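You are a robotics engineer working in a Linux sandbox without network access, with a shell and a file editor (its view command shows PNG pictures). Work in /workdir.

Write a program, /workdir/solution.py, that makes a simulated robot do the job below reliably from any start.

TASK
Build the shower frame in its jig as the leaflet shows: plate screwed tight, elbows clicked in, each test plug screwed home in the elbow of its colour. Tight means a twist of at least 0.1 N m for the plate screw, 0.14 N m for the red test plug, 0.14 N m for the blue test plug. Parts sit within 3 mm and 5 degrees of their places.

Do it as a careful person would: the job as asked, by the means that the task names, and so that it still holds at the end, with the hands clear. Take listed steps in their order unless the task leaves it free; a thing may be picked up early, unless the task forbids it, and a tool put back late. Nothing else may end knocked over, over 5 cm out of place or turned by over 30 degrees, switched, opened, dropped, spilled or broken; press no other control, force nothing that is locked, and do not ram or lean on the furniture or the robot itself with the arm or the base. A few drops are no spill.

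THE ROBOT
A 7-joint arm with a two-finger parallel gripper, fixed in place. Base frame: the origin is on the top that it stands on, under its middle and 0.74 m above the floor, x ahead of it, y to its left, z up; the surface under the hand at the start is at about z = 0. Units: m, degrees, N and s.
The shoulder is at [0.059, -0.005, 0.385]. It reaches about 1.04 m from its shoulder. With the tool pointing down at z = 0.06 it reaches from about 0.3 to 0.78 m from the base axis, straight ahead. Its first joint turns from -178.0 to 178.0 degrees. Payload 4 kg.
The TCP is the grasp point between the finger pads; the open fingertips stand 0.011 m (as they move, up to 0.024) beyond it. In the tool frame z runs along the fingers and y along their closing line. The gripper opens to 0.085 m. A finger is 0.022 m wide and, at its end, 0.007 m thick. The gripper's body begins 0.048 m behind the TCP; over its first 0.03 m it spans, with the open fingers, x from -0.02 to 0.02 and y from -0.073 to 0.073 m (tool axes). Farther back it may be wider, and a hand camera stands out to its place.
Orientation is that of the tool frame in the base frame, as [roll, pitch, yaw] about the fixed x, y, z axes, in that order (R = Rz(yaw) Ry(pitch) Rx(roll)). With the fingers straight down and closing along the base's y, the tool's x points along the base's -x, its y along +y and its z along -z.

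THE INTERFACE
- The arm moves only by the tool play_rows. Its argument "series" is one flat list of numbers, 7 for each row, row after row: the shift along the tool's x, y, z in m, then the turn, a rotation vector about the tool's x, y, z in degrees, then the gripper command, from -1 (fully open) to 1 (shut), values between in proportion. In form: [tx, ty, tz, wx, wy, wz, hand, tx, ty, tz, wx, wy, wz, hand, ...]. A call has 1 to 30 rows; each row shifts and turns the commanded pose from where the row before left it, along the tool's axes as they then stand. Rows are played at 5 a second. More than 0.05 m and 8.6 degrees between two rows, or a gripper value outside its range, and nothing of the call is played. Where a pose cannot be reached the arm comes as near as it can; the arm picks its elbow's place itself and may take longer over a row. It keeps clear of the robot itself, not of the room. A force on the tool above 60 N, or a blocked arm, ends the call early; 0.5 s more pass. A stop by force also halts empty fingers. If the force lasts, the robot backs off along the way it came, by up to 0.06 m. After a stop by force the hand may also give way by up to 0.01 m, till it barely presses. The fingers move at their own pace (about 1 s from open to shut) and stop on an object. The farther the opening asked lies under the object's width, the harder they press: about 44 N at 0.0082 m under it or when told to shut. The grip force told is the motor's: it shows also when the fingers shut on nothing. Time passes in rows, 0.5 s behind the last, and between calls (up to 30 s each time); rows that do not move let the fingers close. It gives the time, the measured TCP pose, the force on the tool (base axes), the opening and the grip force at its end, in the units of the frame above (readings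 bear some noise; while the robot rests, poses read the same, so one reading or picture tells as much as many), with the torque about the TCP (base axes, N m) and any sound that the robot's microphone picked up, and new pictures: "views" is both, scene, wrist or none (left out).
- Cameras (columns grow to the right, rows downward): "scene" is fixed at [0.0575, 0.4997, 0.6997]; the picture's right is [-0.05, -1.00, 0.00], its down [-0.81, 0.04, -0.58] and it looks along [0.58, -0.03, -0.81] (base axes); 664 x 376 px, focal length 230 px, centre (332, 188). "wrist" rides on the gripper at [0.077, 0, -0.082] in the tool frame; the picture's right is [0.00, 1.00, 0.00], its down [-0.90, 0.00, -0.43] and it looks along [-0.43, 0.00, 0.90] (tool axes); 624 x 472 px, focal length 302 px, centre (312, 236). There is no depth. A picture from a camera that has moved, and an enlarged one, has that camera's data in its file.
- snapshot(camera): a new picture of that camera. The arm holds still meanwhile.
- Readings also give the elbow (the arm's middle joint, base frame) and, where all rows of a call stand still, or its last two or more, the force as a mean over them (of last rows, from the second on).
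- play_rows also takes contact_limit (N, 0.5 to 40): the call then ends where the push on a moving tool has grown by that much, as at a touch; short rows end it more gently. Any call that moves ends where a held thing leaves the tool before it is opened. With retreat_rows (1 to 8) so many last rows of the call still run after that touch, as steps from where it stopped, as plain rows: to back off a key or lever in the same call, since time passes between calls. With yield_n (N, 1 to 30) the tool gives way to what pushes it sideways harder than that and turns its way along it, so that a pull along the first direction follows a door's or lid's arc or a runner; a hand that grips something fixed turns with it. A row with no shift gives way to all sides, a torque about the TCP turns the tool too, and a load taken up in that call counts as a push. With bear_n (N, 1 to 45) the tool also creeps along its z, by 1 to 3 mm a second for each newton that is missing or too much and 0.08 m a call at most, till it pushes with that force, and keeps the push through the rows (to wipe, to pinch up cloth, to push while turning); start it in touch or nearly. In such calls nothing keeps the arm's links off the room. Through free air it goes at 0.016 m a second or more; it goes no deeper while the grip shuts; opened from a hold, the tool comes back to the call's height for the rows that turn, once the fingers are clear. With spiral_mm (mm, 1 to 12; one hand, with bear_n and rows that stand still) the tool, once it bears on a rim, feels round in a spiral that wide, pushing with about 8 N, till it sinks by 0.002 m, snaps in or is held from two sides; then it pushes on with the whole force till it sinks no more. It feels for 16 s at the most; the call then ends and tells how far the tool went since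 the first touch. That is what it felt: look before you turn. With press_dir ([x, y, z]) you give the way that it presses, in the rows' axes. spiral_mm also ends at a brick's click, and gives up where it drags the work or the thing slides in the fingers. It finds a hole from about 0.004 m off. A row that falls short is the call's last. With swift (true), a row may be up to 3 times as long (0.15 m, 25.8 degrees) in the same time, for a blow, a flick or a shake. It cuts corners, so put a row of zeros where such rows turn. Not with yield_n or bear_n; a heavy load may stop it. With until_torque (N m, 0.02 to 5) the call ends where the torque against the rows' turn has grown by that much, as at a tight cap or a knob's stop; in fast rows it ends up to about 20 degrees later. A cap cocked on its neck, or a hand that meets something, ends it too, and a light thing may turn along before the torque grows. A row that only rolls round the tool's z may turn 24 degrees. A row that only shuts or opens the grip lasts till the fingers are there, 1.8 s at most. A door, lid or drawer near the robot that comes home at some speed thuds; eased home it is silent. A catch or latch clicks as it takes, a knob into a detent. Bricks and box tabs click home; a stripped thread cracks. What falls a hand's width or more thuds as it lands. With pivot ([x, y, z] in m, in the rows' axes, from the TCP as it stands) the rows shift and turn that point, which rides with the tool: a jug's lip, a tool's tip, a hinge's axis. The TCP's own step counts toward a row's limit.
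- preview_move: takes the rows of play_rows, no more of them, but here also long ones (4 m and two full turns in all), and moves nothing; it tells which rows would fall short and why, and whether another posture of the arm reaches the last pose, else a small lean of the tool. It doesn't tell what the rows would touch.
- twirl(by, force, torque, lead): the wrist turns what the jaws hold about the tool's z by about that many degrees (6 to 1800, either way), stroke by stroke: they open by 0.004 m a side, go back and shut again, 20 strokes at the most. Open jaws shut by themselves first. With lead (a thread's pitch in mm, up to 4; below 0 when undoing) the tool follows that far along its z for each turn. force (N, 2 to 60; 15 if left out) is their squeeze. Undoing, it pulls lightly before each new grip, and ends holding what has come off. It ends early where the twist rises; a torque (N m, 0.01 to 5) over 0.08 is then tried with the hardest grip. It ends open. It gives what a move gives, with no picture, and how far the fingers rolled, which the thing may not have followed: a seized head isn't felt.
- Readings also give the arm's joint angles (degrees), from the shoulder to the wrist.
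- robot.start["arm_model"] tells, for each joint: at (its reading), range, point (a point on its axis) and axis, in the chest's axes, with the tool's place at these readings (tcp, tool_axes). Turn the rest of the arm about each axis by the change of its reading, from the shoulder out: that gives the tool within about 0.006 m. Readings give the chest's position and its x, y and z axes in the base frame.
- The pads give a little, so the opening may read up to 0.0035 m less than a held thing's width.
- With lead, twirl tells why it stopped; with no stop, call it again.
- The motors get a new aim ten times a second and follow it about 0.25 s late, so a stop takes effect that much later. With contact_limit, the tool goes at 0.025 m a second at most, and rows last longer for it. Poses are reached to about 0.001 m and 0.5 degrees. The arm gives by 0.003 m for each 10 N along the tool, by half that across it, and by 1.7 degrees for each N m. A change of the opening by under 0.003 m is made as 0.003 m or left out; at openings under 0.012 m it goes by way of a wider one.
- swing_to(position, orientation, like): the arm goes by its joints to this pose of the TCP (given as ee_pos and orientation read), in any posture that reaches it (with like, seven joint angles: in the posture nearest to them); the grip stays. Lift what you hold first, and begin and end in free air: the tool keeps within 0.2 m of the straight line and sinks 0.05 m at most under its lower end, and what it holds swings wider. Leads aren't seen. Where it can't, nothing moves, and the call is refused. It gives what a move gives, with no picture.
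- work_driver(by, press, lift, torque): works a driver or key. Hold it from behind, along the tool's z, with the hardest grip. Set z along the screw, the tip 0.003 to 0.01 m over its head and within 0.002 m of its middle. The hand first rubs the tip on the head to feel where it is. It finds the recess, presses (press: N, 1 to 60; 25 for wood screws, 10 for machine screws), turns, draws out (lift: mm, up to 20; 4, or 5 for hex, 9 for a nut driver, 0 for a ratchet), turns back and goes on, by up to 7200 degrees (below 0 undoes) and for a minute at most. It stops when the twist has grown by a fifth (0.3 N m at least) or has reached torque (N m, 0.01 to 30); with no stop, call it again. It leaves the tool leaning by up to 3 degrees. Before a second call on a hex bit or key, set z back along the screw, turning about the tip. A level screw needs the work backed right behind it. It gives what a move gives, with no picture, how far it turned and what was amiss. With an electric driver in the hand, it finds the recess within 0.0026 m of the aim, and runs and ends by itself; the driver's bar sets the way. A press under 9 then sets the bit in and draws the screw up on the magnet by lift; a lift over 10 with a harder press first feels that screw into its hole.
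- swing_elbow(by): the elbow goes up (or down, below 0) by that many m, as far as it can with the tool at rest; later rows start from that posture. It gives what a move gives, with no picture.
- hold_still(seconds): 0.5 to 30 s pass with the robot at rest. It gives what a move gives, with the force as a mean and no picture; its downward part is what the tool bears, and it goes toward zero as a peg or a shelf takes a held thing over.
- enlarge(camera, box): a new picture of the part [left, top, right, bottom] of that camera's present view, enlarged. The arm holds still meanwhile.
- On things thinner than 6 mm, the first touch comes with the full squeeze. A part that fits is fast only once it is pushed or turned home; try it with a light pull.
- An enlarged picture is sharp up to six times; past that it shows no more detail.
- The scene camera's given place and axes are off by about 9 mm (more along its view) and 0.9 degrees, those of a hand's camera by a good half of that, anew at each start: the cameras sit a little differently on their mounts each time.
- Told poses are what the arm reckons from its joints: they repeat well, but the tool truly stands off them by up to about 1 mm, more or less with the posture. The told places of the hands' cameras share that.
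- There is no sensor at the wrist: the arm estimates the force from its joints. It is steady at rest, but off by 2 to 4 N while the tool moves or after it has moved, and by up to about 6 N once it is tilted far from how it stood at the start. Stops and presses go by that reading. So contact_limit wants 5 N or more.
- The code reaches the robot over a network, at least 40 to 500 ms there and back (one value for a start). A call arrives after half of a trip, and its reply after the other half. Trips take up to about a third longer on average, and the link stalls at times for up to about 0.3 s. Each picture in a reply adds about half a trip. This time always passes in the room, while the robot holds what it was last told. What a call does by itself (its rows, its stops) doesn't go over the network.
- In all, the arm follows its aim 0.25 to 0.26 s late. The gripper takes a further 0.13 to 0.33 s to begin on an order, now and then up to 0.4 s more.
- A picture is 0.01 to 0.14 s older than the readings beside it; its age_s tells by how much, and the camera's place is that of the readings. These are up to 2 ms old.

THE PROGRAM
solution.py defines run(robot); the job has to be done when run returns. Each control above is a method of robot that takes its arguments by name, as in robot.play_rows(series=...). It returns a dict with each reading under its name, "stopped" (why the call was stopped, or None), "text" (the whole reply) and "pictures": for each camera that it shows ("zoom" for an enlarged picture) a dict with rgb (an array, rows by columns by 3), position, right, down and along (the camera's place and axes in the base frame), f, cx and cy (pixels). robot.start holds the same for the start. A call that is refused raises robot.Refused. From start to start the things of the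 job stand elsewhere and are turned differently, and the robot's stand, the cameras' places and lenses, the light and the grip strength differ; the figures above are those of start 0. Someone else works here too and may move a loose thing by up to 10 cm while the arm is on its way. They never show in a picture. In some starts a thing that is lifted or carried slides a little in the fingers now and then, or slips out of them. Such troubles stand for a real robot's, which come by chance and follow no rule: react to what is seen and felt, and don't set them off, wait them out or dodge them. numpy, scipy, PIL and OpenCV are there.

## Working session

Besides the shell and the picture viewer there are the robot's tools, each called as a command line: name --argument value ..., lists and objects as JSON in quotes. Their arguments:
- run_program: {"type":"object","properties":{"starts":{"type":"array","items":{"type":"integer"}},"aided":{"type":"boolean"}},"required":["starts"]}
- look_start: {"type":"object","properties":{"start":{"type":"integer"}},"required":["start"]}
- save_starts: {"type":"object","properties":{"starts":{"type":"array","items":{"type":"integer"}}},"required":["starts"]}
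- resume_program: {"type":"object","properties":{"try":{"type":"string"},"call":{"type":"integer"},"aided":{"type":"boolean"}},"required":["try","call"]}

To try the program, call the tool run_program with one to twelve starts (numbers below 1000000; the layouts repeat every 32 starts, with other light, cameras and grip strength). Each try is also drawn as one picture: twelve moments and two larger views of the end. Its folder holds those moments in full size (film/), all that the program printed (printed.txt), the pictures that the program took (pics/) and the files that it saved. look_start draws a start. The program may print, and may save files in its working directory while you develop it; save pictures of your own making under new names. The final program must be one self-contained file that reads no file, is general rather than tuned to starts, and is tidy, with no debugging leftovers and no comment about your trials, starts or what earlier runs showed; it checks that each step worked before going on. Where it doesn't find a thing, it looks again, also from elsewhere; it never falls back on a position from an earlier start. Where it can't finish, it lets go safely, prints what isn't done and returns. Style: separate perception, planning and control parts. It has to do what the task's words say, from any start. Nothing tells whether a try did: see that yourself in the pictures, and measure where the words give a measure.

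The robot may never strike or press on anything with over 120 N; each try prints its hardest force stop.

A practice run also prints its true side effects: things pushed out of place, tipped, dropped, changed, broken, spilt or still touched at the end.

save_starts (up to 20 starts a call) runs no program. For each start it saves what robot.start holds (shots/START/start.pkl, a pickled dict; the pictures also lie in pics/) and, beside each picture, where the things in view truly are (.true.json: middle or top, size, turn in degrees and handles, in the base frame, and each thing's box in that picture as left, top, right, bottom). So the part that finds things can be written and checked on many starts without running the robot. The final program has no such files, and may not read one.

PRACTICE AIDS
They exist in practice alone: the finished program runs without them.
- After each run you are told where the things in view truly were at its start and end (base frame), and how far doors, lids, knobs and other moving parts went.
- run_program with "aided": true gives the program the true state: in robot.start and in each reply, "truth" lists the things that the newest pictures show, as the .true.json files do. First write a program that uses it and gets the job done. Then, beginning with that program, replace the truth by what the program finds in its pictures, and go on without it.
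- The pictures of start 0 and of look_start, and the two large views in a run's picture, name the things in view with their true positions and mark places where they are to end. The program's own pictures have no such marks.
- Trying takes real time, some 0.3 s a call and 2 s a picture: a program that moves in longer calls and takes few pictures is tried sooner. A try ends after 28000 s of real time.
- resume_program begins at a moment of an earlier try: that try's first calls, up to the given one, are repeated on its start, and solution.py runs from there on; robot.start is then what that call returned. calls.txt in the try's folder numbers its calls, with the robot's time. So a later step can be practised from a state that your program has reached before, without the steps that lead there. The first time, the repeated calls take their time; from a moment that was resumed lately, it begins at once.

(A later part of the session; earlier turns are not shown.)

```bash
cd /workdir && cat src/60_skills.py
```

```text
# =============================================================================
# Skills: looking, finding, picking up and putting down
# =============================================================================

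class Looker:
    """Takes the hand about by free ways and keeps the scene up to date."""

    def __init__(self, robot):
        self.arm, self.camera, self.scene = Arm(robot), Camera(), Scene()
        self.reach = Reach(robot.start)
        self.planner = Planner(self.reach, self.scene)
        self.first_picture = robot.start["pictures"]["wrist"]
        self.load, self.overview, self.specks, self.blanks = None, [], [], []

    def travel(self, goal):
        """Takes the hand to a pose by a free way."""
        arm, step = self.arm, 0.03 if self.load else 0.042
        for _ in range(6):
            up, hops, down = self.planner.route(arm.aim, arm.joints, goal, arm.opening, self.load)
            if gap(up[0], up[-1])[0] > self.planner.NO_CLIMB:
                arm.follow(paced(up, step))
                self.check_load()
                continue
            there = all(self.hop(joints) for joints in hops)
            if there and np.any(np.greater(gap(down[0], goal), (0.01 * MM, 0.01))):
                there = arm.follow(paced(down, step), rest=2)
            self.check_load()
            if there:
                return arm.trust_readings()
        raise Trouble(f"the arm didn't get through: {arm.stopped or 'it fell short'}")

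    def hop(self, joints):
        """Swings the arm into a posture or, if that is refused, takes the tool along the same way by rows."""
        arm, reach = self.arm, self.reach
        try:
            return arm.swing(reach.pose_of(joints), joints)
        except arm.robot.Refused:
            return arm.follow(paced([arm.aim, *reach.sweep(arm.joints, joints)[1:]], 0.03), rest=2)

    def visit(self, spots):
        """Takes the open hand to the first of some poses to which there is a free way."""
        self.arm.grip(FULL_OPENING)
        for spot in itertools.islice(spots, 8):
            with contextlib.suppress(NoWay):
                return self.travel(spot)
        raise NoWay("found no place to look from")

    def check_load(self):
        if self.load and self.arm.opening < self.load.width - min(4 * MM, self.load.width / 2):
            thing, hold, _ = self.load
            thing.pose, self.load = self.arm.pose @ hold, None
            thing.pose[2, 3], thing.lost = self.scene.level, True
            raise Trouble(f"the {thing.name} has left the fingers")

    def look(self, point=None, radius=None):
        """A view from where the hand is, enlarged round a point if a radius is given."""
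        state = self.arm.pose, self.arm.opening, self.camera, self.load
        box = radius and View(self.first_picture, *state).box_round(point + np.vstack([np.eye(3), -np.eye(3)]) * radius)
        return View(self.arm.picture(box), *state)

    def look_at(self, thing):
        """A view that is enlarged if the thing is small."""
        return self.look() if thing.size > 0.06 else self.look(thing.middle, thing.size / 2 + 8 * MM)

    def look_down_at(self, point, distance, radius=None):
        """A view from about straight over a point."""
        self.visit(self.planner.viewpoints(point, distance, self.arm.aim, self.camera.mount))
        return self.look(point, radius)

    def sweep(self, azimuths, roll, leans):
        for azimuth, lean in zip(azimuths, itertools.cycle(leans)):
            self.travel(self.reach.polar(0.36, azimuth, 0.36, roll, (lean, -10)))
            self.overview.append(self.look())

    def overlook(self):
        """Sweeps the camera over the whole bench, there and back."""
        scene, self.overview = self.scene, []
        self.arm.grip(FULL_OPENING)
        self.sweep((80, 50, 20, -10), 90, (18, 0))
        jig = scene.jig.pose
        if jig is None:
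            matches = scene.chart(self.overview).match(scene.jig.pattern, scene.jig.yaws, scene.vacant, 1)
            jig = matches[0][1] if matches else np.eye(4)
        ahead = heading(jig[:3, 0])
        self.sweep(np.arange(-40, ahead - 71, -30), 90, (0,))
        self.sweep(np.linspace(ahead - 75, min(ahead + 78, 85), 6), -90, (-18, -18, 0, -18, -8, -8))
        return self.overview

    def survey(self):
        """Calibrates the camera and finds the jig and the kit."""
        arm, scene = self.arm, self.scene
        arm.move(shift(z=max(0, 0.36 - arm.pose[2, 3])) @ arm.pose)
        self.overlook()
        scene.level = self.camera.calibrate(self.overview)
        chart = scene.chart(self.overview)
        if not scene.search(chart, scene.jig):
            raise Trouble("can't find the jig")
        for thing in scene.things:
            if thing.pattern and thing.pose is None:
                scene.search(chart, thing)
        self.specks = scene.specks(chart)[:8]
        if all(stud.pose is not None for stud in scene.studs):
            scene.studs.sort(key=lambda stud: stud.pose[:3, 3] @ scene.jig.pose[:3, 1])

    def views_round(self, point, distance, count=3, apart=15, radius=None, taken=()):
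        """Views of a spot from a few sides, which lie so many degrees apart and from those already taken."""
        views, mount = [], self.camera.mount
        self.arm.grip(FULL_OPENING)
        for spot in self.planner.viewpoints(point, distance, self.arm.aim, mount):
            eye = (spot @ mount)[:3, 3]
            if all(angle_between(eye - point, view.pose[:3, 3] - point) > apart for view in [*taken, *views]):
                with contextlib.suppress(NoWay):
                    self.travel(spot)
                    views.append(self.look(point, radius))
            if len(views) == count:
                break
        if not views:
            raise NoWay("found no place to look from")
        return views

    def hunt(self, thing):
        """Finds a thing that isn't where it was, or whose place isn't known."""
        last, near = thing.pose, None if thing.pose is None else thing.middle
        thing.pose = None
        try:
            found = self.hunt_screw(thing, near) if thing in self.scene.screws else self.hunt_part(thing, near, last)
        finally:
            thing.lost = thing.pose is None
            thing.pose = last if thing.lost else thing.pose
        if not found:
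            raise Trouble(f"can't find the {thing.name}")

    def look_round(self, thing):
        """Sees whether the loose things near one still lie where they did, and finds those that don't."""
        others = [other for other in self.scene.loose_near(thing, 0.2) if not other.lost]
        view = self.look_down_at(thing.middle, 0.33) if others else None
        for other in others:
            found = fit(other.shape, other.pose, [view], (3 * MM, 3 * MM, 0, 0, 0, 2), self.scene.bodies(other))
            if found.count > 50 and found.support < 0.7 * other.sure:
                with contextlib.suppress(Trouble):
                    self.hunt(other)

    def hunt_part(self, thing, near, last):
        """Looks round a point and then all over the bench: for the thing on its foot, and else on any side."""
        scene = self.scene
        for centre, span in [(near, 0.25)] * (near is not None) + [(scene.jig.pose[:3, 3], 0.7)]:
            views = self.views_round(centre, 0.36, 4) if centre is near else self.overlook()
            if scene.search(scene.chart(views, centre[:2], (span + 0.1, span + 0.1)), thing, 0.68 * (thing.colours is not None)):
                return True
            if centre is near and scene.search_from(views, thing, [last], 0.72):
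                return True
            if thing.colours is not None:
                spot = scene.guess(views, thing, centre[:2], span)
                views = self.views_round(spot, 0.19 + 0.45 * thing.size, 5, 28)
                if scene.search_anyhow(views, thing, spot[:2], 0.06 + 0.6 * thing.size):
                    return True
        return False

    def hunt_screw(self, screw, near):
        """Takes a close look at one speck after another, and from two more sides at what seems to be a screw."""
        scene = self.scene

        def fresh(views, counts, *area):
            points = []
            for height, count in zip(LEDGES, counts):
                specks = scene.specks(scene.chart(views, *area, height=height))
                points += [point for point in specks if all(np.linalg.norm(point - blank) > 8 * MM for blank in self.blanks)][:count]
            return points

        def specks():
            if near is not None:
                points = fresh(self.views_round(near, 0.27), (4, 3, 2), near[:2], (0.2, 0.2))
                yield from sorted(points, key=lambda point: np.linalg.norm((point - near)[:2]))
            while self.specks:
                yield self.specks.pop(0)
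            yield from fresh(self.overlook(), (8, 3, 2))

        for point in specks():
            with contextlib.suppress(NoWay):
                if not scene.bears(point[None])[0]:
                    continue
                self.blanks.append(point)
                view = self.look_down_at(point, 0.17, 0.025)
                if (scene.search_screw(screw, point, [view])
                        and self.refit(screw, self.views_round(screw.middle, 0.17, 2, 20, 0.025, [view]), 2, 1.5, tilt=8)):
                    self.blanks = []
                    return True
            screw.pose = None
        return False

    def refit(self, thing, views, reach, height=1.0, frame=None, tilt=0.0):
        """Corrects a thing's pose, which may be off by reach and height millimetres. Tells whether it showed."""
        others = self.scene.bodies(thing, self.load and self.load.thing)
        slack = (reach * MM, reach * MM, height * MM, tilt, tilt, min(15, np.degrees(2 * reach * MM / thing.size)))
        found = fit(thing.shape, thing.pose, views, slack, others, shift(*thing.middle) if frame is None else frame)
        if found.support > thing.sure and found.count > 30:
            thing.pose = found.pose
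            return True
        return False

    def sight(self, thing, tool):
        """Views a thing from near, if it can be done with the hand turned like the given tool pose."""
        distance, mount = 0.15 + 0.5 * thing.size, self.camera.mount
        spots = [shift(*(thing.middle - apply(tool, mount[:3, 3] + scale * distance * turn(EY, -22)[:3, 2]))) @ tool
                 for scale in (1, 1.15, 0.9, 1.4)]
        self.visit(spot for spot in itertools.chain(spots, self.planner.viewpoints(thing.middle, distance, tool, mount))
                   if self.planner.effort(spot) < 2.5 and self.planner.clearance(spot, FULL_OPENING) > 0.015
                   and not (thing in self.scene.screws and self.scene.hides(thing.middle, apply(spot, mount[:3, 3]), thing)))
        return self.look_at(thing)


class Handler(Looker):
    """Picks things up and sets them down."""

    def fetch(self, thing, grasps, seats, **how):
        """Takes a thing up for one of the seats, by way of free bench if it lies badly. Returns that seat's number."""
        planner, screw = self.planner, thing in self.scene.screws
        for moved in range(4):
            if thing.pose is None or thing.lost:
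                self.hunt(thing)
            self.look_round(thing)
            if planner.choose(thing, grasps, seats, 3 if screw and not moved else np.inf):
                break
            way = planner.way_to_turn(thing, grasps[0], seats[0][:3, 3]) if screw else planner.way_to_clear(thing)
            if way:
                self.relocate(thing, *way, **how)
            else:
                self.make_room(thing)
        return self.pick(thing, grasps, seats, **how)

    def relocate(self, thing, grasps, spots, **how):
        self.set_down(spots[self.pick(thing, grasps, spots, **how)])

    def make_room(self, thing):
        """Takes away a loose part that hems a thing in, or else drags the thing into the open."""
        scene = self.scene
        for other in scene.loose_near(thing, 0.05):
            way = other not in (scene.stand, scene.driver) and not other.lost and self.planner.way_to_clear(other)
            if way:
                self.relocate(other, *way)
                return self.hunt(other)
        self.drag(thing)

    def drag(self, thing):
        """Slides a hemmed-in part into the open under the tips of the shut fingers, if it still lies there."""
        arm = self.arm
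        if self.refit(thing, self.views_round(thing.middle, 0.17 + 0.45 * thing.size, 2, 25), 6, 1.5):
            tool, slide = self.planner.way_to_drag(thing)
            arm.grip(0)
            self.travel(shift(z=0.03) @ tool)
            if not arm.move(shift(z=-6 * MM) @ tool, 0.002, contact_limit=6):
                arm.move(slide @ arm.aim, 0.003, bear_n=8, press_dir=(-tool[2, :3]).tolist())
                arm.aim, thing.pose = arm.pose, slide @ thing.pose
            arm.move(shift(z=0.035) @ arm.aim, 0.01)
        thing.lost = True

    def approach(self, thing, grasps, seats):
        """Brings the open fingers over a thing, looking as they go. Returns the grasp, the seat and the way left."""
        def plan():
            choice = self.planner.choose(thing, grasps, seats)
            if choice is None:
                raise Trouble(f"found no way to take the {thing.name}")
            return choice

        for _ in range(3):
            if thing.pose is None or thing.lost:
                self.hunt(thing)
            tilt = 4.0 * (thing not in self.scene.screws and thing.size < 0.1 and angle_between(thing.pose[:3, 2], EZ) > 5)
            thing.lost = not self.refit(thing, [self.sight(thing, plan()[0].on(thing))], 8, 1.5, tilt=tilt)
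            if thing.lost:
                continue
            grasp, seat, opening = plan()
            tool, body = grasp.on(thing), apply(thing.pose, thing.shape.probes)
            near = body[np.linalg.norm(body - tool[:3, 3], axis=1) < 0.12]
            rise = (near[:, 2].max() + 0.012 - apply(tool, hand_shape(round(opening, 3)).probes)[:, 2].min()) * way_out(tool)
            self.arm.grip(opening)
            self.planner.failed.append(tool)
            self.travel(shift(*rise) @ tool)
            view = self.look_at(thing)
            thing.lost = not (self.refit(thing, [view], 3, tilt=tilt) or self.scene.hides(thing.middle, view.pose[:3, 3], thing))
            if not thing.lost:
                return grasp, seat, rise
        raise Trouble(f"the {thing.name} isn't where it was seen")

    def pick(self, thing, grasps, seats, feel=False, height=0.012):
        """Takes a thing up so that it can go on one of the seats. Returns that seat's number.

        With feel, the fingertips go down till they touch what the thing lies on.
        """
        arm = self.arm
        grasp, seat, rise = self.approach(thing, grasps, seats)
        tool = grasp.on(thing)
        arm.settle(shift(*rise) @ tool)
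        if arm.move(shift(z=4 * MM * feel) @ tool, 0.005, contact_limit=9) and feel:
            arm.move(shift(z=-3 * MM) @ tool, 0.0015, contact_limit=6)
            thing.pose[2, 3] += np.clip((arm.pose - tool)[2, 3], -1.5 * MM, 1.5 * MM)
        if (arm.pose - tool)[2, 3] > 3 * MM:
            raise Trouble(f"the fingers met something on their way down to the {thing.name}")
        self.lift(thing, grasp, height)
        self.planner.failed.pop()
        return [other is seat for other in seats].index(True)

    def lift(self, thing, grasp, height):
        """Shuts the fingers on a thing, raises it a little and sees how it sits."""
        arm = self.arm
        arm.grip(0)
        tumbled = thing not in self.scene.screws and angle_between(thing.pose[:3, 2], EZ) > 15
        wider = 2 * MM + 3 * MM * tumbled + 0.035 * abs(grasp.askew[1, 2])
        if not (3 * MM < arm.opening if grasp.rough else -4 * MM < arm.opening - grasp.width < wider):
            thing.lost = tumbled
            raise Trouble(f"the fingers closed to {arm.opening / MM:.0f} mm on the {thing.name}")
        width = 6 * MM if grasp.rough else min(arm.opening, grasp.width)
        self.load = Load(thing, grasp.askew @ inv(arm.pose) @ thing.pose, width)
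        arm.move(shift(z=height) @ arm.aim, 0.008, rest=1)
        if not grasp.rough:
            self.weigh_up(self.look_at_load())

    def look_at_load(self):
        self.check_load()
        self.load.thing.pose = self.arm.pose @ self.load.hold
        return self.look_at(self.load.thing)

    def weigh_up(self, view):
        """Sees how the load sits in the fingers, where it may have slid."""
        thing, hold, width = self.load
        pads = view.tool @ shift(z=fingertip(view.opening) - min(0.01, width / 3))

        def settled(pose, slide, sag):
            return fit(thing.shape, pose, [view], (slide, 1.5 * MM, slide, 1.5, sag, 1.5), frame=pads)

        found = settled(view.tool @ hold, MM, 1.5)
        slid = settled(settled(view.tool @ hold, 2.5 * MM if thing.size < 0.03 else 14 * MM, 10).pose, MM, 1.5)
        found = slid if slid.support > found.support + (0.15 if thing.size < 0.03 else 0.03) else found
        if found.support < thing.sure:
            raise Trouble(f"can't make out the {thing.name} in the fingers")
        self.load = Load(thing, inv(view.tool) @ found.pose, width)

    def straighten(self, tip):
        """Takes a round load to hang along the fingers, its tip where it was seen, if it nearly does."""
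        hold = self.load.hold
        if angle_between(hold[:3, 2], -EZ) < 4:
            straight = tool_down((0, 0, 0), heading(hold[:3, 0]))
            self.load = self.load._replace(hold=shift(*(apply(hold, tip) - apply(straight, tip))) @ straight)

    def line_up(self, seat, height, guides, peeks=()):
        """Brings the load to a height over seat(), which follows the guides as they are seen again."""
        views = []
        for peek in peeks:
            spots = [shift(*np.multiply(peek, scale)) @ shift(z=height) @ seat() @ inv(self.load.hold)
                     for scale in (1, 0.7, 0.4)]
            for spot in [spot for spot in spots if self.planner.is_free([spot, spot], 0.015, self.arm.opening, self.load)][:1]:
                self.travel(spot)
                views.append(self.look())
        self.travel(shift(z=height) @ seat() @ inv(self.load.hold))
        views.append(self.look_at_load())
        self.weigh_up(views[-1])
        for guide in guides:
            self.refit(guide, views, 2, frame=seat() if len(guides) == 1 else None)

    def lower(self, seat, entry, offsets, force=10, above=1.5 * MM, beyond=2.5 * MM):
        """Sets the load on its seat, slowly from the entry height on. Returns the seat as it was felt.

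        Where the load is pushed aside on its way it follows that push; where it meets a rim it tries beside it.
        """
        arm, offsets, followed = self.arm, list(offsets), 0
        place = seat @ shift(*(np.array(offsets.pop(0)) * MM))
        while True:
            tool = place @ inv(self.load.hold)
            arm.settle(shift(z=entry) @ tool)
            arm.move(shift(z=-beyond) @ tool, 0.002, contact_limit=force)
            self.check_load()
            left = arm.pose @ self.load.hold - place
            if left[2, 3] < above:
                return place
            if np.hypot(*left[:2, 3]) > 0.9 * MM and followed < 3:
                place, followed = shift(*(1.3 * left[:2, 3])) @ place, followed + 1
            elif offsets:
                place = seat @ shift(*(np.array(offsets.pop(0)) * MM))
            else:
                raise Trouble(f"the {self.load.thing.name} stays {left[2, 3] / MM:.0f} mm over its seat")

    def let_go(self, spare=4 * MM, rise=0.05):
        """Opens the fingers and rises clear of the load."""
        arm, (thing, hold, _) = self.arm, self.load
        thing.pose, self.load = arm.pose @ hold, None
        arm.grip(min(FULL_OPENING, max(arm.opening + 2 * spare + 2 * MM, 13 * MM)))
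        arm.move(shift(*rise * way_out(arm.aim)) @ arm.aim, 0.02, rest=1)

    def put_aside(self):
        """Sets the load down on free bench or, if there is no way there, on what lies under it."""
        thing, hold, width = self.load
        thing.pose = self.arm.pose @ hold
        for spot in self.planner.places_to_release(thing, Grasp(inv(hold), width, (), 0)):
            with contextlib.suppress(NoWay):
                return self.set_down(spot)
        self.sink()
        self.planner.failed.append(thing.pose @ inv(hold))

    def set_down(self, spot):
        self.travel(shift(z=0.02) @ spot @ inv(self.load.hold))
        self.sink()

    def sink(self):
        """Lowers the load till it touches, and lets it go."""
        arm, (thing, hold, _) = self.arm, self.load
        height = apply(arm.aim @ hold, thing.shape.probes)[:, 2].min() - self.scene.level
        arm.move(shift(z=-height - 4 * MM) @ arm.aim, 0.003, contact_limit=7)
        self.check_load()
        self.let_go()
        thing.lost = thing not in self.scene.screws

    def press_down(self, tool, opening, height, done):
        """Comes down from a height and presses with the fingertips, harder and harder till done() is true."""
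        arm = self.arm
        arm.grip(opening)
        self.travel(shift(z=height) @ tool)
        arm.settle(shift(z=height - 2 * MM) @ tool)
        if not arm.move(shift(z=-5 * MM) @ tool, 0.002, contact_limit=6):
            for force in (25, 35, 45):
                if not done():
                    arm.bear(force)
            if not done():
                arm.move(shift(z=-2.5 * MM) @ arm.aim, 0.001, rest=2)
            arm.bear(2)
        arm.move(shift(z=0.03 + height) @ arm.aim, 0.01)
        return done()
```

```bash
cd /workdir && cat src/34_scene.py src/32_finding.py src/42_grasps.py
```

```text
class Thing:
    """Something on the bench, with its pose as last seen."""

    def __init__(self, name, shape, pattern=None, yaws=(0,), slack=(8, 6, 3), spins=(0,), sure=0.38):
        self.name, self.shape, self.pattern, self.yaws, self.spins = name, shape, pattern, yaws, spins
        self.sure = sure
        self.slack = (slack[0] * MM, slack[1] * MM, 0, 0, 0, slack[2])
        self.pose = self.marks = self.colours = None
        self.size = float(np.ptp(shape.bounds, axis=0).max())
        self.lost = self.riding = False

    @property
    def middle(self):
        return apply(self.pose, np.mean(self.shape.bounds, axis=0))


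class Scene:
    """Where the jig, the kit and the things round them are."""

    def __init__(self):
        def board(name, shape, x, y, z, step):
            return Thing(name, shape, wood_pattern(x, y, z), range(-90, 90, step), (12, 7, step + 1))

        self.level, self.bench_colour = 0.0, None
        self.room, self.pedestal = room_shape(), pedestal_shape()
        self.jig = board("jig", jig_shape(), 128, 182, 15, 3)
        self.stand = board("screw stand", stand_shape(), 40, 18, 15, 8)
        self.leaflet = Thing("leaflet", leaflet_shape(), leaflet_pattern(), range(-90, 90, 2), (8, 20, 2))
        self.driver = Thing("screwdriver", driver_shape(), driver_pattern(), range(0, 360, 4), (3, 5, 6), (0, 180), 0.25)
        self.clip_noggin = board("clip noggin", with_clips(noggin_shape()), 170, 22.5, 32, 2)
        self.drilled_noggin = board("drilled noggin", with_inserts(noggin_shape()), 170, 22.5, 32, 2)
        self.clip_noggin.marks, self.drilled_noggin.marks = with_clips(Shape()), with_inserts(Shape())
        self.studs = [board(f"{which} stud", stud_shape(), 110, 19, 55, 3) for which in ("first", "second")]
        self.plate = Thing("mixer plate", with_rings(plate_shape()), plate_pattern(), range(0, 360, 2), (5, 5, 3))
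        self.plate.marks = with_rings(Shape())
        self.elbows = {colour: Thing(f"{colour} elbow", elbow_shape(), elbow_pattern(colour), range(0, 360, 3))
                       for colour in COLOURS}
        self.plugs = {colour: Thing(f"{colour} test plug", plug_shape(), plug_pattern(colour), slack=(6, 6, 14),
                                    spins=range(0, 180, 20)) for colour in COLOURS}
        self.screws = [Thing(f"{which} plate screw", screw_shape()) for which in ("first", "second")]
        self.things = [self.jig, self.leaflet, self.drilled_noggin, self.clip_noggin, *self.studs, self.stand,
                       self.plate, *self.elbows.values(), *self.plugs.values(), self.driver, *self.screws]

    def bodies(self, *without):
        """The (shape, pose) pairs of what stands on the bench."""
        return [(self.pedestal, np.eye(4))] + [(thing.shape, thing.pose) for thing in self.things
                                               if thing.pose is not None and not thing.riding and thing not in without]

    def loose_near(self, thing, distance):
        """The other things that lie loose on the bench within a distance of one, the nearest first; no screws."""
        def away(other):
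            return other.shape.distance(apply(inv(other.pose), [thing.middle]))[0]

        return sorted((other for other in self.things
                       if other not in (thing, self.jig, self.leaflet, *self.screws) and other.pose is not None
                       and not other.riding and away(other) < distance
                       and apply(other.pose, other.shape.probes)[:, 2].min() < self.level + 8 * MM), key=away)

    def chart(self, views, centre=(0.3, 0.05), span=(0.65, 0.9), height=0.0):
        chart = Chart(views, self.level + height, np.subtract(centre, span), np.add(centre, span))
        self.bench_colour = chart.balance(self.bench_colour)
        return chart

    def on_bench(self, spots, margin=0.0):
        """Which spots lie on the bench, and not under the robot's own foot."""
        if self.jig.pose is None:
            return np.linalg.norm(spots, axis=1) < 0.6
        x, y, _ = apply(inv(self.jig.pose), np.insert(spots, 2, 0, axis=1)).T
        return ((x > margin - 0.4) & (x < 0.41 - margin) & (np.abs(y) < 0.66 - margin)
                & (self.pedestal.distance(np.insert(spots, 2, 0.05, axis=1)) > 0.015))

    def vacant(self, spots, *without, margin=0.0):
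        """Which spots lie on the bench and under none of the known things."""
        vacant = self.on_bench(spots, margin)
        for shape, pose in self.bodies(*without)[1:]:
            local = apply(inv(pose), np.insert(spots, 2, 0, axis=1))[:, :2]
            vacant &= np.any((local < shape.bounds[0][:2]) | (local > shape.bounds[1][:2]), axis=1)
        return vacant

    def merit(self, thing, found, views):
        """How well a fit shows. A part's marks count for or against it, where they would be in sight."""
        if not thing.marks:
            return found.merit
        bodies = [*self.bodies(thing), (thing.shape, found.pose)]
        marks = fit(thing.marks, found.pose, views, np.zeros(6), bodies)
        support = 0 if thing is self.plate and rings_swapped(found.pose, views, bodies) else marks.support
        return found.merit + 0.6 * (support - 0.33) * min(1, marks.count / 170)

    def search(self, chart, thing, sure=0.0):
        """Looks for a thing on a chart and keeps the pose at which its edges show best."""
        matches = chart.match(thing.pattern, thing.yaws, lambda spots: self.vacant(spots, thing), 4)
        others = self.bodies(thing)
        fits = [fit(thing.shape, pose @ turn(EZ, spin), chart.views, thing.slack, others)
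                for score, pose in matches if score > 0.6 * matches[0][0] for spin in thing.spins]
        fits = [found for found in fits if found.merit > thing.sure and self.merit(thing, found, chart.views) > sure]
        if thing.marks:
            fits = [fit(thing.marks, found.pose, chart.views, np.zeros(6), others) for found in fits]
            fits = [found for found in fits if found.support > 0.3]
        thing.pose = max(fits, key=lambda found: found.support).pose if fits else None
        if thing.pose is not None and thing.colours is None:
            thing.colours = palette(colour_cells(colours_at(apply(thing.pose, thing.shape.filling), chart.views, others)))
        return thing.pose is not None

    def guess(self, views, thing, centre, span):
        """About where round a point the views show a thing's colours."""
        hull = Hull(views, thing.colours, self.bodies(thing), self.level, centre, span, span / 50)
        cells = hull.likeliest(thing.shape, lambda cells: self.on_bench(cells[:, :2]))
        return cells[np.linalg.norm(cells - cells[0], axis=1) < thing.size].mean(0)

    def search_anyhow(self, views, thing, centre, span):
        """Looks round a point for a thing that may lie on any side, and on top of other things."""
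        on_foot = [thing.pose] if self.search(self.chart(views, centre, span + np.full(2, 0.1)), thing) else []
        for height in LEDGES[1:]:
            chart = self.chart(views, centre, span + np.full(2, 0.1), height)
            on_foot += [pose for _, pose in chart.match(thing.pattern, thing.yaws, self.on_bench, 1)]
        if self.search_from(views, thing, on_foot, 0.7):
            return True
        hull = Hull(views, thing.colours, self.bodies(thing), self.level, centre, span)
        return self.search_from(views, thing, [*on_foot, *hull.poses(thing.shape)], thing.sure + 0.2,
                                lambda pose: 0.28 * hull.fill_at(apply(pose, thing.shape.filling)))

    def search_from(self, views, thing, poses, sure, bonus=lambda pose: 0):
        """Fits a thing freely, starting from each of some rough poses, and keeps the best if that is good enough."""
        others, middle = self.bodies(thing), thing.shape.filling.mean(0)
        levers = np.linalg.norm(np.cross(np.eye(3)[:, None], thing.shape.probes - middle), axis=2).max(1)
        slack = np.r_[8 * MM, 8 * MM, 8 * MM, np.minimum(20, np.degrees(8 * MM / levers))]

        def settled(pose, scale, effort):
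            return fit(thing.shape, pose, views, scale * slack, others, pose @ shift(*middle), effort=effort)

        def is_apart(pose):
            return all(np.mean(shape.distance(apply(inv(place) @ pose, thing.shape.filling)) < 0) < 0.3 for shape, place in others)

        rough = [settled(pose, 1, 120000) for pose in poses if is_apart(pose)]
        rough = sorted(rough, key=lambda found: self.merit(thing, found, views))[-3:]
        fits = [settled(settled(found.pose, 0.6, 120000).pose, 0.2, 9000) for found in rough]
        merits = [self.merit(thing, found, views) + bonus(found.pose) for found in fits]
        thing.pose = fits[np.argmax(merits)].pose if fits and max(merits) > sure else None
        return thing.pose is not None

    def bears(self, points):
        """Which points lie on free bench or on top of a known thing, with room for a screw."""
        def inside(rise, *without):
            return np.any([shape.distance(apply(inv(pose), points + rise * EZ)) < 0 for shape, pose in self.bodies(*without)], axis=0)

        free = self.vacant(points[:, :2]) & (self.pedestal.distance(points + 0.07 * EZ) > 0.02)
        return np.where(points[:, 2] < self.level + 2 * MM, free, inside(-2 * MM, self.leaflet, self.driver, *self.plugs.values()) & ~inside(6 * MM))

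    def hides(self, point, eye, *without):
        """Whether a point lies behind one of the known things, apart from those that it belongs to."""
        return any(shape.distance(local[:1])[0] > 2 * MM and shape.hides(local[1], local[:1])[0]
                   for shape, pose in self.bodies(*without) for local in [apply(inv(pose), [point, eye])])

    def specks(self, chart):
        """Spots on a chart at which a screw may lie, the likeliest first."""
        points = chart.specks(self.bodies())
        return list(points[self.bears(points)])

    def search_screw(self, screw, point, views):
        """Looks near a point for a screw that lies there, or stands in a hole or on its head."""
        others, over = self.bodies(screw), point + 6 * MM * EZ
        drops = [shape.entry(apply(inv(pose), over), -pose[2:3, :3])[0] for shape, pose in others]
        point = over - EZ * min(*drops, over[2] - self.level)
        starts = [(lying_screw(*point, yaw) @ shift(z=5 * MM), (0, 0, 0, 11)) for yaw in range(0, 360, 20)]
        starts += [(shift(*point) @ pose, (2 * MM, 0, 0, 0)) for pose in (shift(z=7 * MM), shift(z=4 * MM) @ turn(EY, 180))]
        fits = [fit(screw.shape, pose, views, (9 * MM, 9 * MM, *slack), others, shift(*point)) for pose, slack in starts]
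        fits = [found for found in fits if found.merit > screw.sure
                and all(shape.distance(apply(inv(pose) @ found.pose, [2 * MM * EZ]))[0] > 0 for shape, pose in others)]
        screw.pose = max(fits, key=lambda found: found.merit).pose if fits else None
        return screw.pose is not None


# -----------------------------------------------------------------------------
# Finding things: colour patterns on charts of the bench, confirmed by their edges
# -----------------------------------------------------------------------------

def ramp(values, zero, one):
    return np.clip((values - zero) / (one - zero), 0, 1)


def colour_classes(rgb, bench):
    """How much (0 to 255) each pixel belongs to each colour of the kit, judged against the bench's own colour."""
    logs = np.log(rgb.astype(np.float32) + 8) - np.log(bench.astype(np.float32) + 8)
    light, red, blue = logs[..., 1], logs[..., 0] - logs[..., 1], logs[..., 2] - logs[..., 1]
    glare = 0.5 * ramp(rgb[..., 0].astype(np.float32), 200, 245)
    classes = {
        "wood": ramp(red - blue + glare, 0.22, 0.45) * ramp(red, 0.7, 0.5) * ramp(blue, -1.1, -0.85)
        * ramp(light, -1.2, -0.8),
        "brass": ramp(blue, -0.6, -0.95) * ramp(red, 0.8, 0.55),
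        "red": ramp(red + 0.5 * blue.clip(max=0), 0.1, 0.7),
        "blue": ramp(blue - red, 0.1, 0.7),
        "orange": ramp(red, 0.3, 0.5) * ramp(red, 1.0, 0.8) * ramp(blue, -0.2, -0.4),
        "dark": ramp(light, -0.25, -0.55) * ramp(np.abs(red - blue), 0.6, 0.4),
        "paper": ramp(light, 0.1, 0.35) * ramp(red - blue, 0.5, 0.35),
    }
    return {colour: (255 * share).astype(np.uint8) for colour, share in classes.items()}


class Chart:
    """What a set of views shows, seen from straight above at any height over the bench."""

    CELL = 3 * MM

    def __init__(self, views, level, low, high):
        self.views, self.level, self.low = views, level, np.array(low)
        axes = [np.arange(a, b, self.CELL) for a, b in zip(low, high)]
        self.cells = np.stack(np.meshgrid(*axes, indexing="ij"), axis=-1)
        self.masks = [view.open_pixels() for view in views]
        self.classes, self.layers = [], {}

    def balance(self, bench=None):
        """Sorts the pixels by colour. Returns the bench's colour: the commonest, unless it is given."""
        if bench is None:
            rgb = np.vstack([self.drawn(view, view.rgb, 0)[self.drawn(view, mask, 0) > 127][::23]
                             for view, mask in zip(self.views, self.masks)]).astype(float)
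            warmth = np.log((rgb[:, 0] + 8) / (rgb[:, 2] + 8))
            bench = np.median(rgb[warmth < np.percentile(warmth, 45)], axis=0)
        self.classes = [colour_classes(view.rgb, bench) for view in self.views]
        return bench

    def drawn(self, view, picture, height):
        """A picture of a view as it falls on the chart's cells at a height."""
        cells = np.array([(0, self.CELL, self.low[0]), (self.CELL, 0, self.low[1]), (0, 0, self.level + height), (0, 0, 1)])
        lens = np.array([(view.focal, 0, view.centre[0]), (0, view.focal, view.centre[1]), (0, 0, 1)])
        return cv2.warpPerspective(picture, lens @ inv(view.pose)[:3] @ cells, self.cells.shape[1::-1],
                                   flags=cv2.INTER_LINEAR | cv2.WARP_INVERSE_MAP)

    def layer(self, colour, height):
        """How much each cell shows a colour at a height. Wood has to show from the bench up to there."""
        if (colour, height) not in self.layers:
            self.layers[colour, height] = 1
            for z in (0, height, height) if colour == "wood" else (height,):
                total, count = np.zeros((2, *self.cells.shape[:2]), np.float32)
                for view, classes, mask in zip(self.views, self.classes, self.masks):
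                    total += self.drawn(view, classes[colour] & mask, z)
                    count += self.drawn(view, mask, z)
                self.layers[colour, height] *= total / np.maximum(count, 255)
        return self.layers[colour, height]

    def match(self, pattern, yaws, allowed, count):
        """The best (score, pose) pairs of a pattern, among the places that allowed(points) lets through."""
        mask = allowed(self.cells.reshape(-1, 2)).reshape(self.cells.shape[:2])
        layers = [self.layer(colour, height) * mask for colour, height, _, _ in pattern]
        spots = np.argwhere(layers[0] > 0.25)
        spots = spots[::len(spots) // 9000 + 1]
        anchor, found = pattern[0][3][0], []
        for yaw in yaws if len(spots) else ():
            rotation, scores = turn(EZ, yaw)[:2, :2], 0
            for layer, (_, _, weight, points) in zip(layers, pattern):
                index = spots[:, None] + ((points - anchor) @ rotation.T / self.CELL).round().astype(int)
                scores += weight * layer.take(index[..., 0] * layer.shape[1] + index[..., 1], mode="clip").mean(1)
            origins = self.low + spots * self.CELL - rotation @ anchor
            for _ in range(count):
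                best = scores.argmax()
                found.append((scores[best], *origins[best], yaw))
                scores[np.linalg.norm(origins - origins[best], axis=1) < 0.03] = -9
        chosen = []
        for score, x, y, yaw in sorted(found, reverse=True):
            if score > 0 and all(np.hypot(x - pose[0, 3], y - pose[1, 3]) > 0.03 for _, pose in chosen):
                chosen.append((float(score), flat(x, y, self.level, yaw)))
        return chosen[:count]

    def specks(self, others):
        """Places where something small stands out from the ground in all views that see them, the plainest first."""
        total, weight = 0, 0
        for view in self.views:
            free = view.open_pixels(others, self.level + 5 * MM) > 0
            light = np.log(view.rgb.astype(np.float32).mean(2) + 8)
            smooth = cv2.GaussianBlur(light * free, (0, 0), 7) / cv2.GaussianBlur(free + 1e-6, (0, 0), 7)
            filled = np.where(free, light, smooth)
            ground = cv2.medianBlur((filled * 45).clip(0, 255).astype(np.uint8), 19) / 45
            detail = cv2.GaussianBlur(filled, (0, 0), 0.7) - cv2.GaussianBlur(filled, (0, 0), 2)
            contrast = np.abs(detail).clip(max=0.12) + 0.5 * (ground - cv2.GaussianBlur(filled, (0, 0), 1)).clip(0, 0.3)
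            seen = self.drawn(view, free.astype(np.float32), 4 * MM)
            total = total + self.drawn(view, contrast.astype(np.float32), 4 * MM) * seen
            weight = weight + seen
        mean = total / (weight + 0.5)
        energy = ndimage.gaussian_filter(mean, 1.3)
        strokes = [cv2.line(np.zeros((15, 15), np.uint8), (7 - x, 7 - y), (7 + x, 7 + y), 1)
                   for x, y in [(7, k) for k in range(-7, 7, 2)] + [(k, 7) for k in range(-5, 9, 2)]]
        energy -= np.max([cv2.morphologyEx(energy, cv2.MORPH_OPEN, stroke) for stroke in strokes], axis=0)
        peaks = (energy == ndimage.maximum_filter(energy, 7)) & (energy > 0)
        return np.insert(self.cells[peaks][np.argsort(-energy[peaks])], 2, self.level, axis=1)


Load = collections.namedtuple("Load", "thing hold width")


class Grasp(collections.namedtuple("Grasp", "tool width spares cost rough askew", defaults=[False, np.eye(4)])):
    """The tool's pose in a thing's axes. The hand may come askew to that; closing then tips the thing into line."""

    def on(self, thing):
        return thing.pose @ self.tool @ self.askew


def pinches(spots, width, leans=(0,), spares=(10, 6, 3.5)):
    """Grasps in a thing's axes that close across it. A spot is (x, y, z of the fingertips, yaw, cost)."""
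    grasps = []
    for (x, y, z, yaw, cost), flip, lean in itertools.product(spots, (0, 180), leans):
        sine = np.sin(np.radians(lean))
        tips = flat(x * MM, y * MM, z * MM, yaw + flip) @ shift(-9 * MM * sine, 0, 8 * MM * abs(sine))
        tool = tips @ turn(EY, lean) @ tool_down((0, 0, fingertip(width * MM)), 0)
        grasps.append(Grasp(tool, width * MM, [spare * MM for spare in spares], cost + abs(lean) / 25))
    return grasps


def or_askew(grasps):
    """The grasps, and the same with the hand tipped sideways, away from something that stands close by."""
    def tipped(grasp, degrees):
        tips = shift(z=fingertip(grasp.width) - 6 * MM)
        return grasp._replace(askew=tips @ turn(EX, degrees) @ inv(tips), cost=grasp.cost + abs(degrees) / 4,
                              spares=[grasp.spares[-1] + abs(degrees) / 8 * MM])

    return grasps + [tipped(grasp, degrees) for grasp in grasps for degrees in (7, -7, 13, -13)]


LEANS = (0, 12, -12, 24, -24, 36, -36)


def stud_grasps():
    return or_askew(pinches([(0, 0, 38, 0, 0), (0, 0, 46, 0, 0.7)], 38, LEANS))


def noggin_grasps():
    return or_askew(pinches([(0, 0, 7, 0, 0), (0, 0, 18, 0, 0.7), (20, 0, 7, 0, 1), (-20, 0, 7, 0, 1)], 45, LEANS))


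def plate_grasps():
    across = pinches([(0, 0, 4, 0, 0), (15, 0, 4, 0, 0.5), (-15, 0, 4, 0, 0.5)], 52, LEANS, (8, 4, 2.5))
    flanges = pinches([(0, 24.9, 5, 0, 1), (0, -24.9, 5, 0, 1.3)], 2.2, LEANS, (8, 6))
    return across + flanges


def slanted_screw_grasps():
    """The pads' lower corners take a lying screw's head, so that the shank stands out well before the tips."""
    grasps, depth = [], 3 * MM
    for slant, cost in ((50, 0), (46, 0.4), (42, 1)):
        sine, cosine = np.sin(np.radians(slant)), np.cos(np.radians(slant))
        aside = 11 * MM + (depth * cosine - 5.6 * MM) / sine
        tool = (shift(z=1.7 * MM) @ turn(EY, slant - 79) @ tool_down((0, 0, 0), 180)
                @ shift(aside, 0, depth - fingertip(11 * MM)))
        grasps.append(Grasp(tool, 11 * MM, (5 * MM, 3 * MM), cost))
    return grasps


def upright_screw_grasps(yaws):
    return pinches([(0, 0, -2.7, yaw, 0) for yaw in yaws], 11, spares=(4, 3))


def lying_screw_grasps():
    """From above: across the head, or else roughly, closing in any direction on whatever comes between the pads."""
    grasps = pinches([(x, 0, -5.4, 0, abs(x - 1.5) / 10) for x in (1.5, -5, 8)], 11, (0, 15, -15, 30, -30), (5, 3, 2))
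    for yaw, aside in itertools.product(range(15, 180, 15), (0, -3, 3, -6, 6, -9, 9)):
        sine, cosine = np.sin(np.radians(yaw)), np.cos(np.radians(yaw))
        outline = np.array([(4, 4), (4, -4), (0, 5.4), (0, -5.4), (-16, 2.5), (-16, -2.5)]) @ (-sine, cosine)
        along, across = np.mean([outline.min(), outline.max()]), aside - 4 * cosine
        spot = across * cosine - along * sine, across * sine + along * cosine, -5.4, yaw, 1.5 + (aside / 8) ** 2
        grasps += [grasp._replace(rough=True) for grasp in pinches([spot], np.ptp(outline), (0, 20, -20), (4, 2))]
    return [grasp._replace(tool=turn(EY, -79) @ grasp.tool) for grasp in grasps]


def elbow_grasps():
    return pinches([(90, 0, 4, 0, 0), (72, 0, 4, 0, 0.5), (50, 0, 4, 0, 1)], 15, LEANS)


def plug_grasps():
    return pinches([(0, 0, 18, 0, 0)], 9.6, LEANS) + pinches([(0, 0, 13, 90, 0.3)], 33.4, LEANS, (7, 4))


def all_round(centre, axis, width, depths, cost=0.0):
    """Grasps that close along an axis through a centre, from all sides, the fingertips at depths beyond it."""
    across = shift(*np.multiply(centre, MM)) @ inv(stood_on(np.array(axis, float))) @ turn(EX, 90)
    return [Grasp(frame @ turn(EY, side) @ shift(z=depth * MM - fingertip(width * MM)), width * MM,
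                  (8 * MM, 4 * MM), cost + (depths[0] - depth) / 12) for side in range(0, 360, 15) for depth in depths
            for frame in (across, across @ turn(EX, 180))]


@functools.cache
def tumbled_grasps(name):
    """Grasps for a part that may lie on any side."""
    def round_part(centre, axis, width, depths, cost=0.0):
        return [grasp for angle in range(0, 180, 20)
                for grasp in all_round(centre, turn(axis, angle)[:3, :3] @ EY, width, depths, cost)]

    if "stud" in name:
        return (all_round((0, 0, 31), EY, 38, (4, -6, -16)) + all_round((0, 0, 31.5), EZ, 63, (8, 0, -7))
                + [grasp for y in (0, -8, 8) for grasp in all_round((0, y, 55), EX, 74, (-2, -5), 0.5)])
    if "noggin" in name:
        return ([grasp for x in (0, -25, 25, -70, 70) for axis, width in ((EY, 45), (EZ, 32))
                 for grasp in all_round((x, 0, 16), axis, width, (6, -1, -7), abs(x) / 25)]
                + [grasp for x, y in itertools.product((-162.2, 162.2), (0, -11, 11))
                   for grasp in all_round((x, y, 8), EX, 15.6, (6, 2, -2), 2)])
    if "plate" in name:
        return all_round((0, 0, 10), EY, 52, (6, 0)) + [
            grasp for y in (-24.9, 24.9)
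            for grasp in all_round((0, y, 11), EY, 2.2, (6, 2), 0.5) + all_round((0, y, 9.5), EZ, 19, (12, 6), 1)]
    if "elbow" in name:
        return ([grasp for x in (90, 60, 120) for grasp in round_part((x, 0, 14), EX, 15, (8, 4), abs(x - 90) / 40)]
                + round_part((0, 0, 30), EZ, 27.6, (6, 0), 1.5))
    return (all_round((0, 0, 28), EY, 9.6, (8, 2, -4)) + all_round((0, 0, 27), EX, 33.4, (8, 2))
            + round_part((0, 0, 14.4), EZ, 32, (8, 3), 0.5) + round_part((0, 0, -1), EZ, 20.6, (6, 2), 1.5)
            + all_round((0, 0, 18.5), EZ, 37, (8, 2, -2), 1))
```

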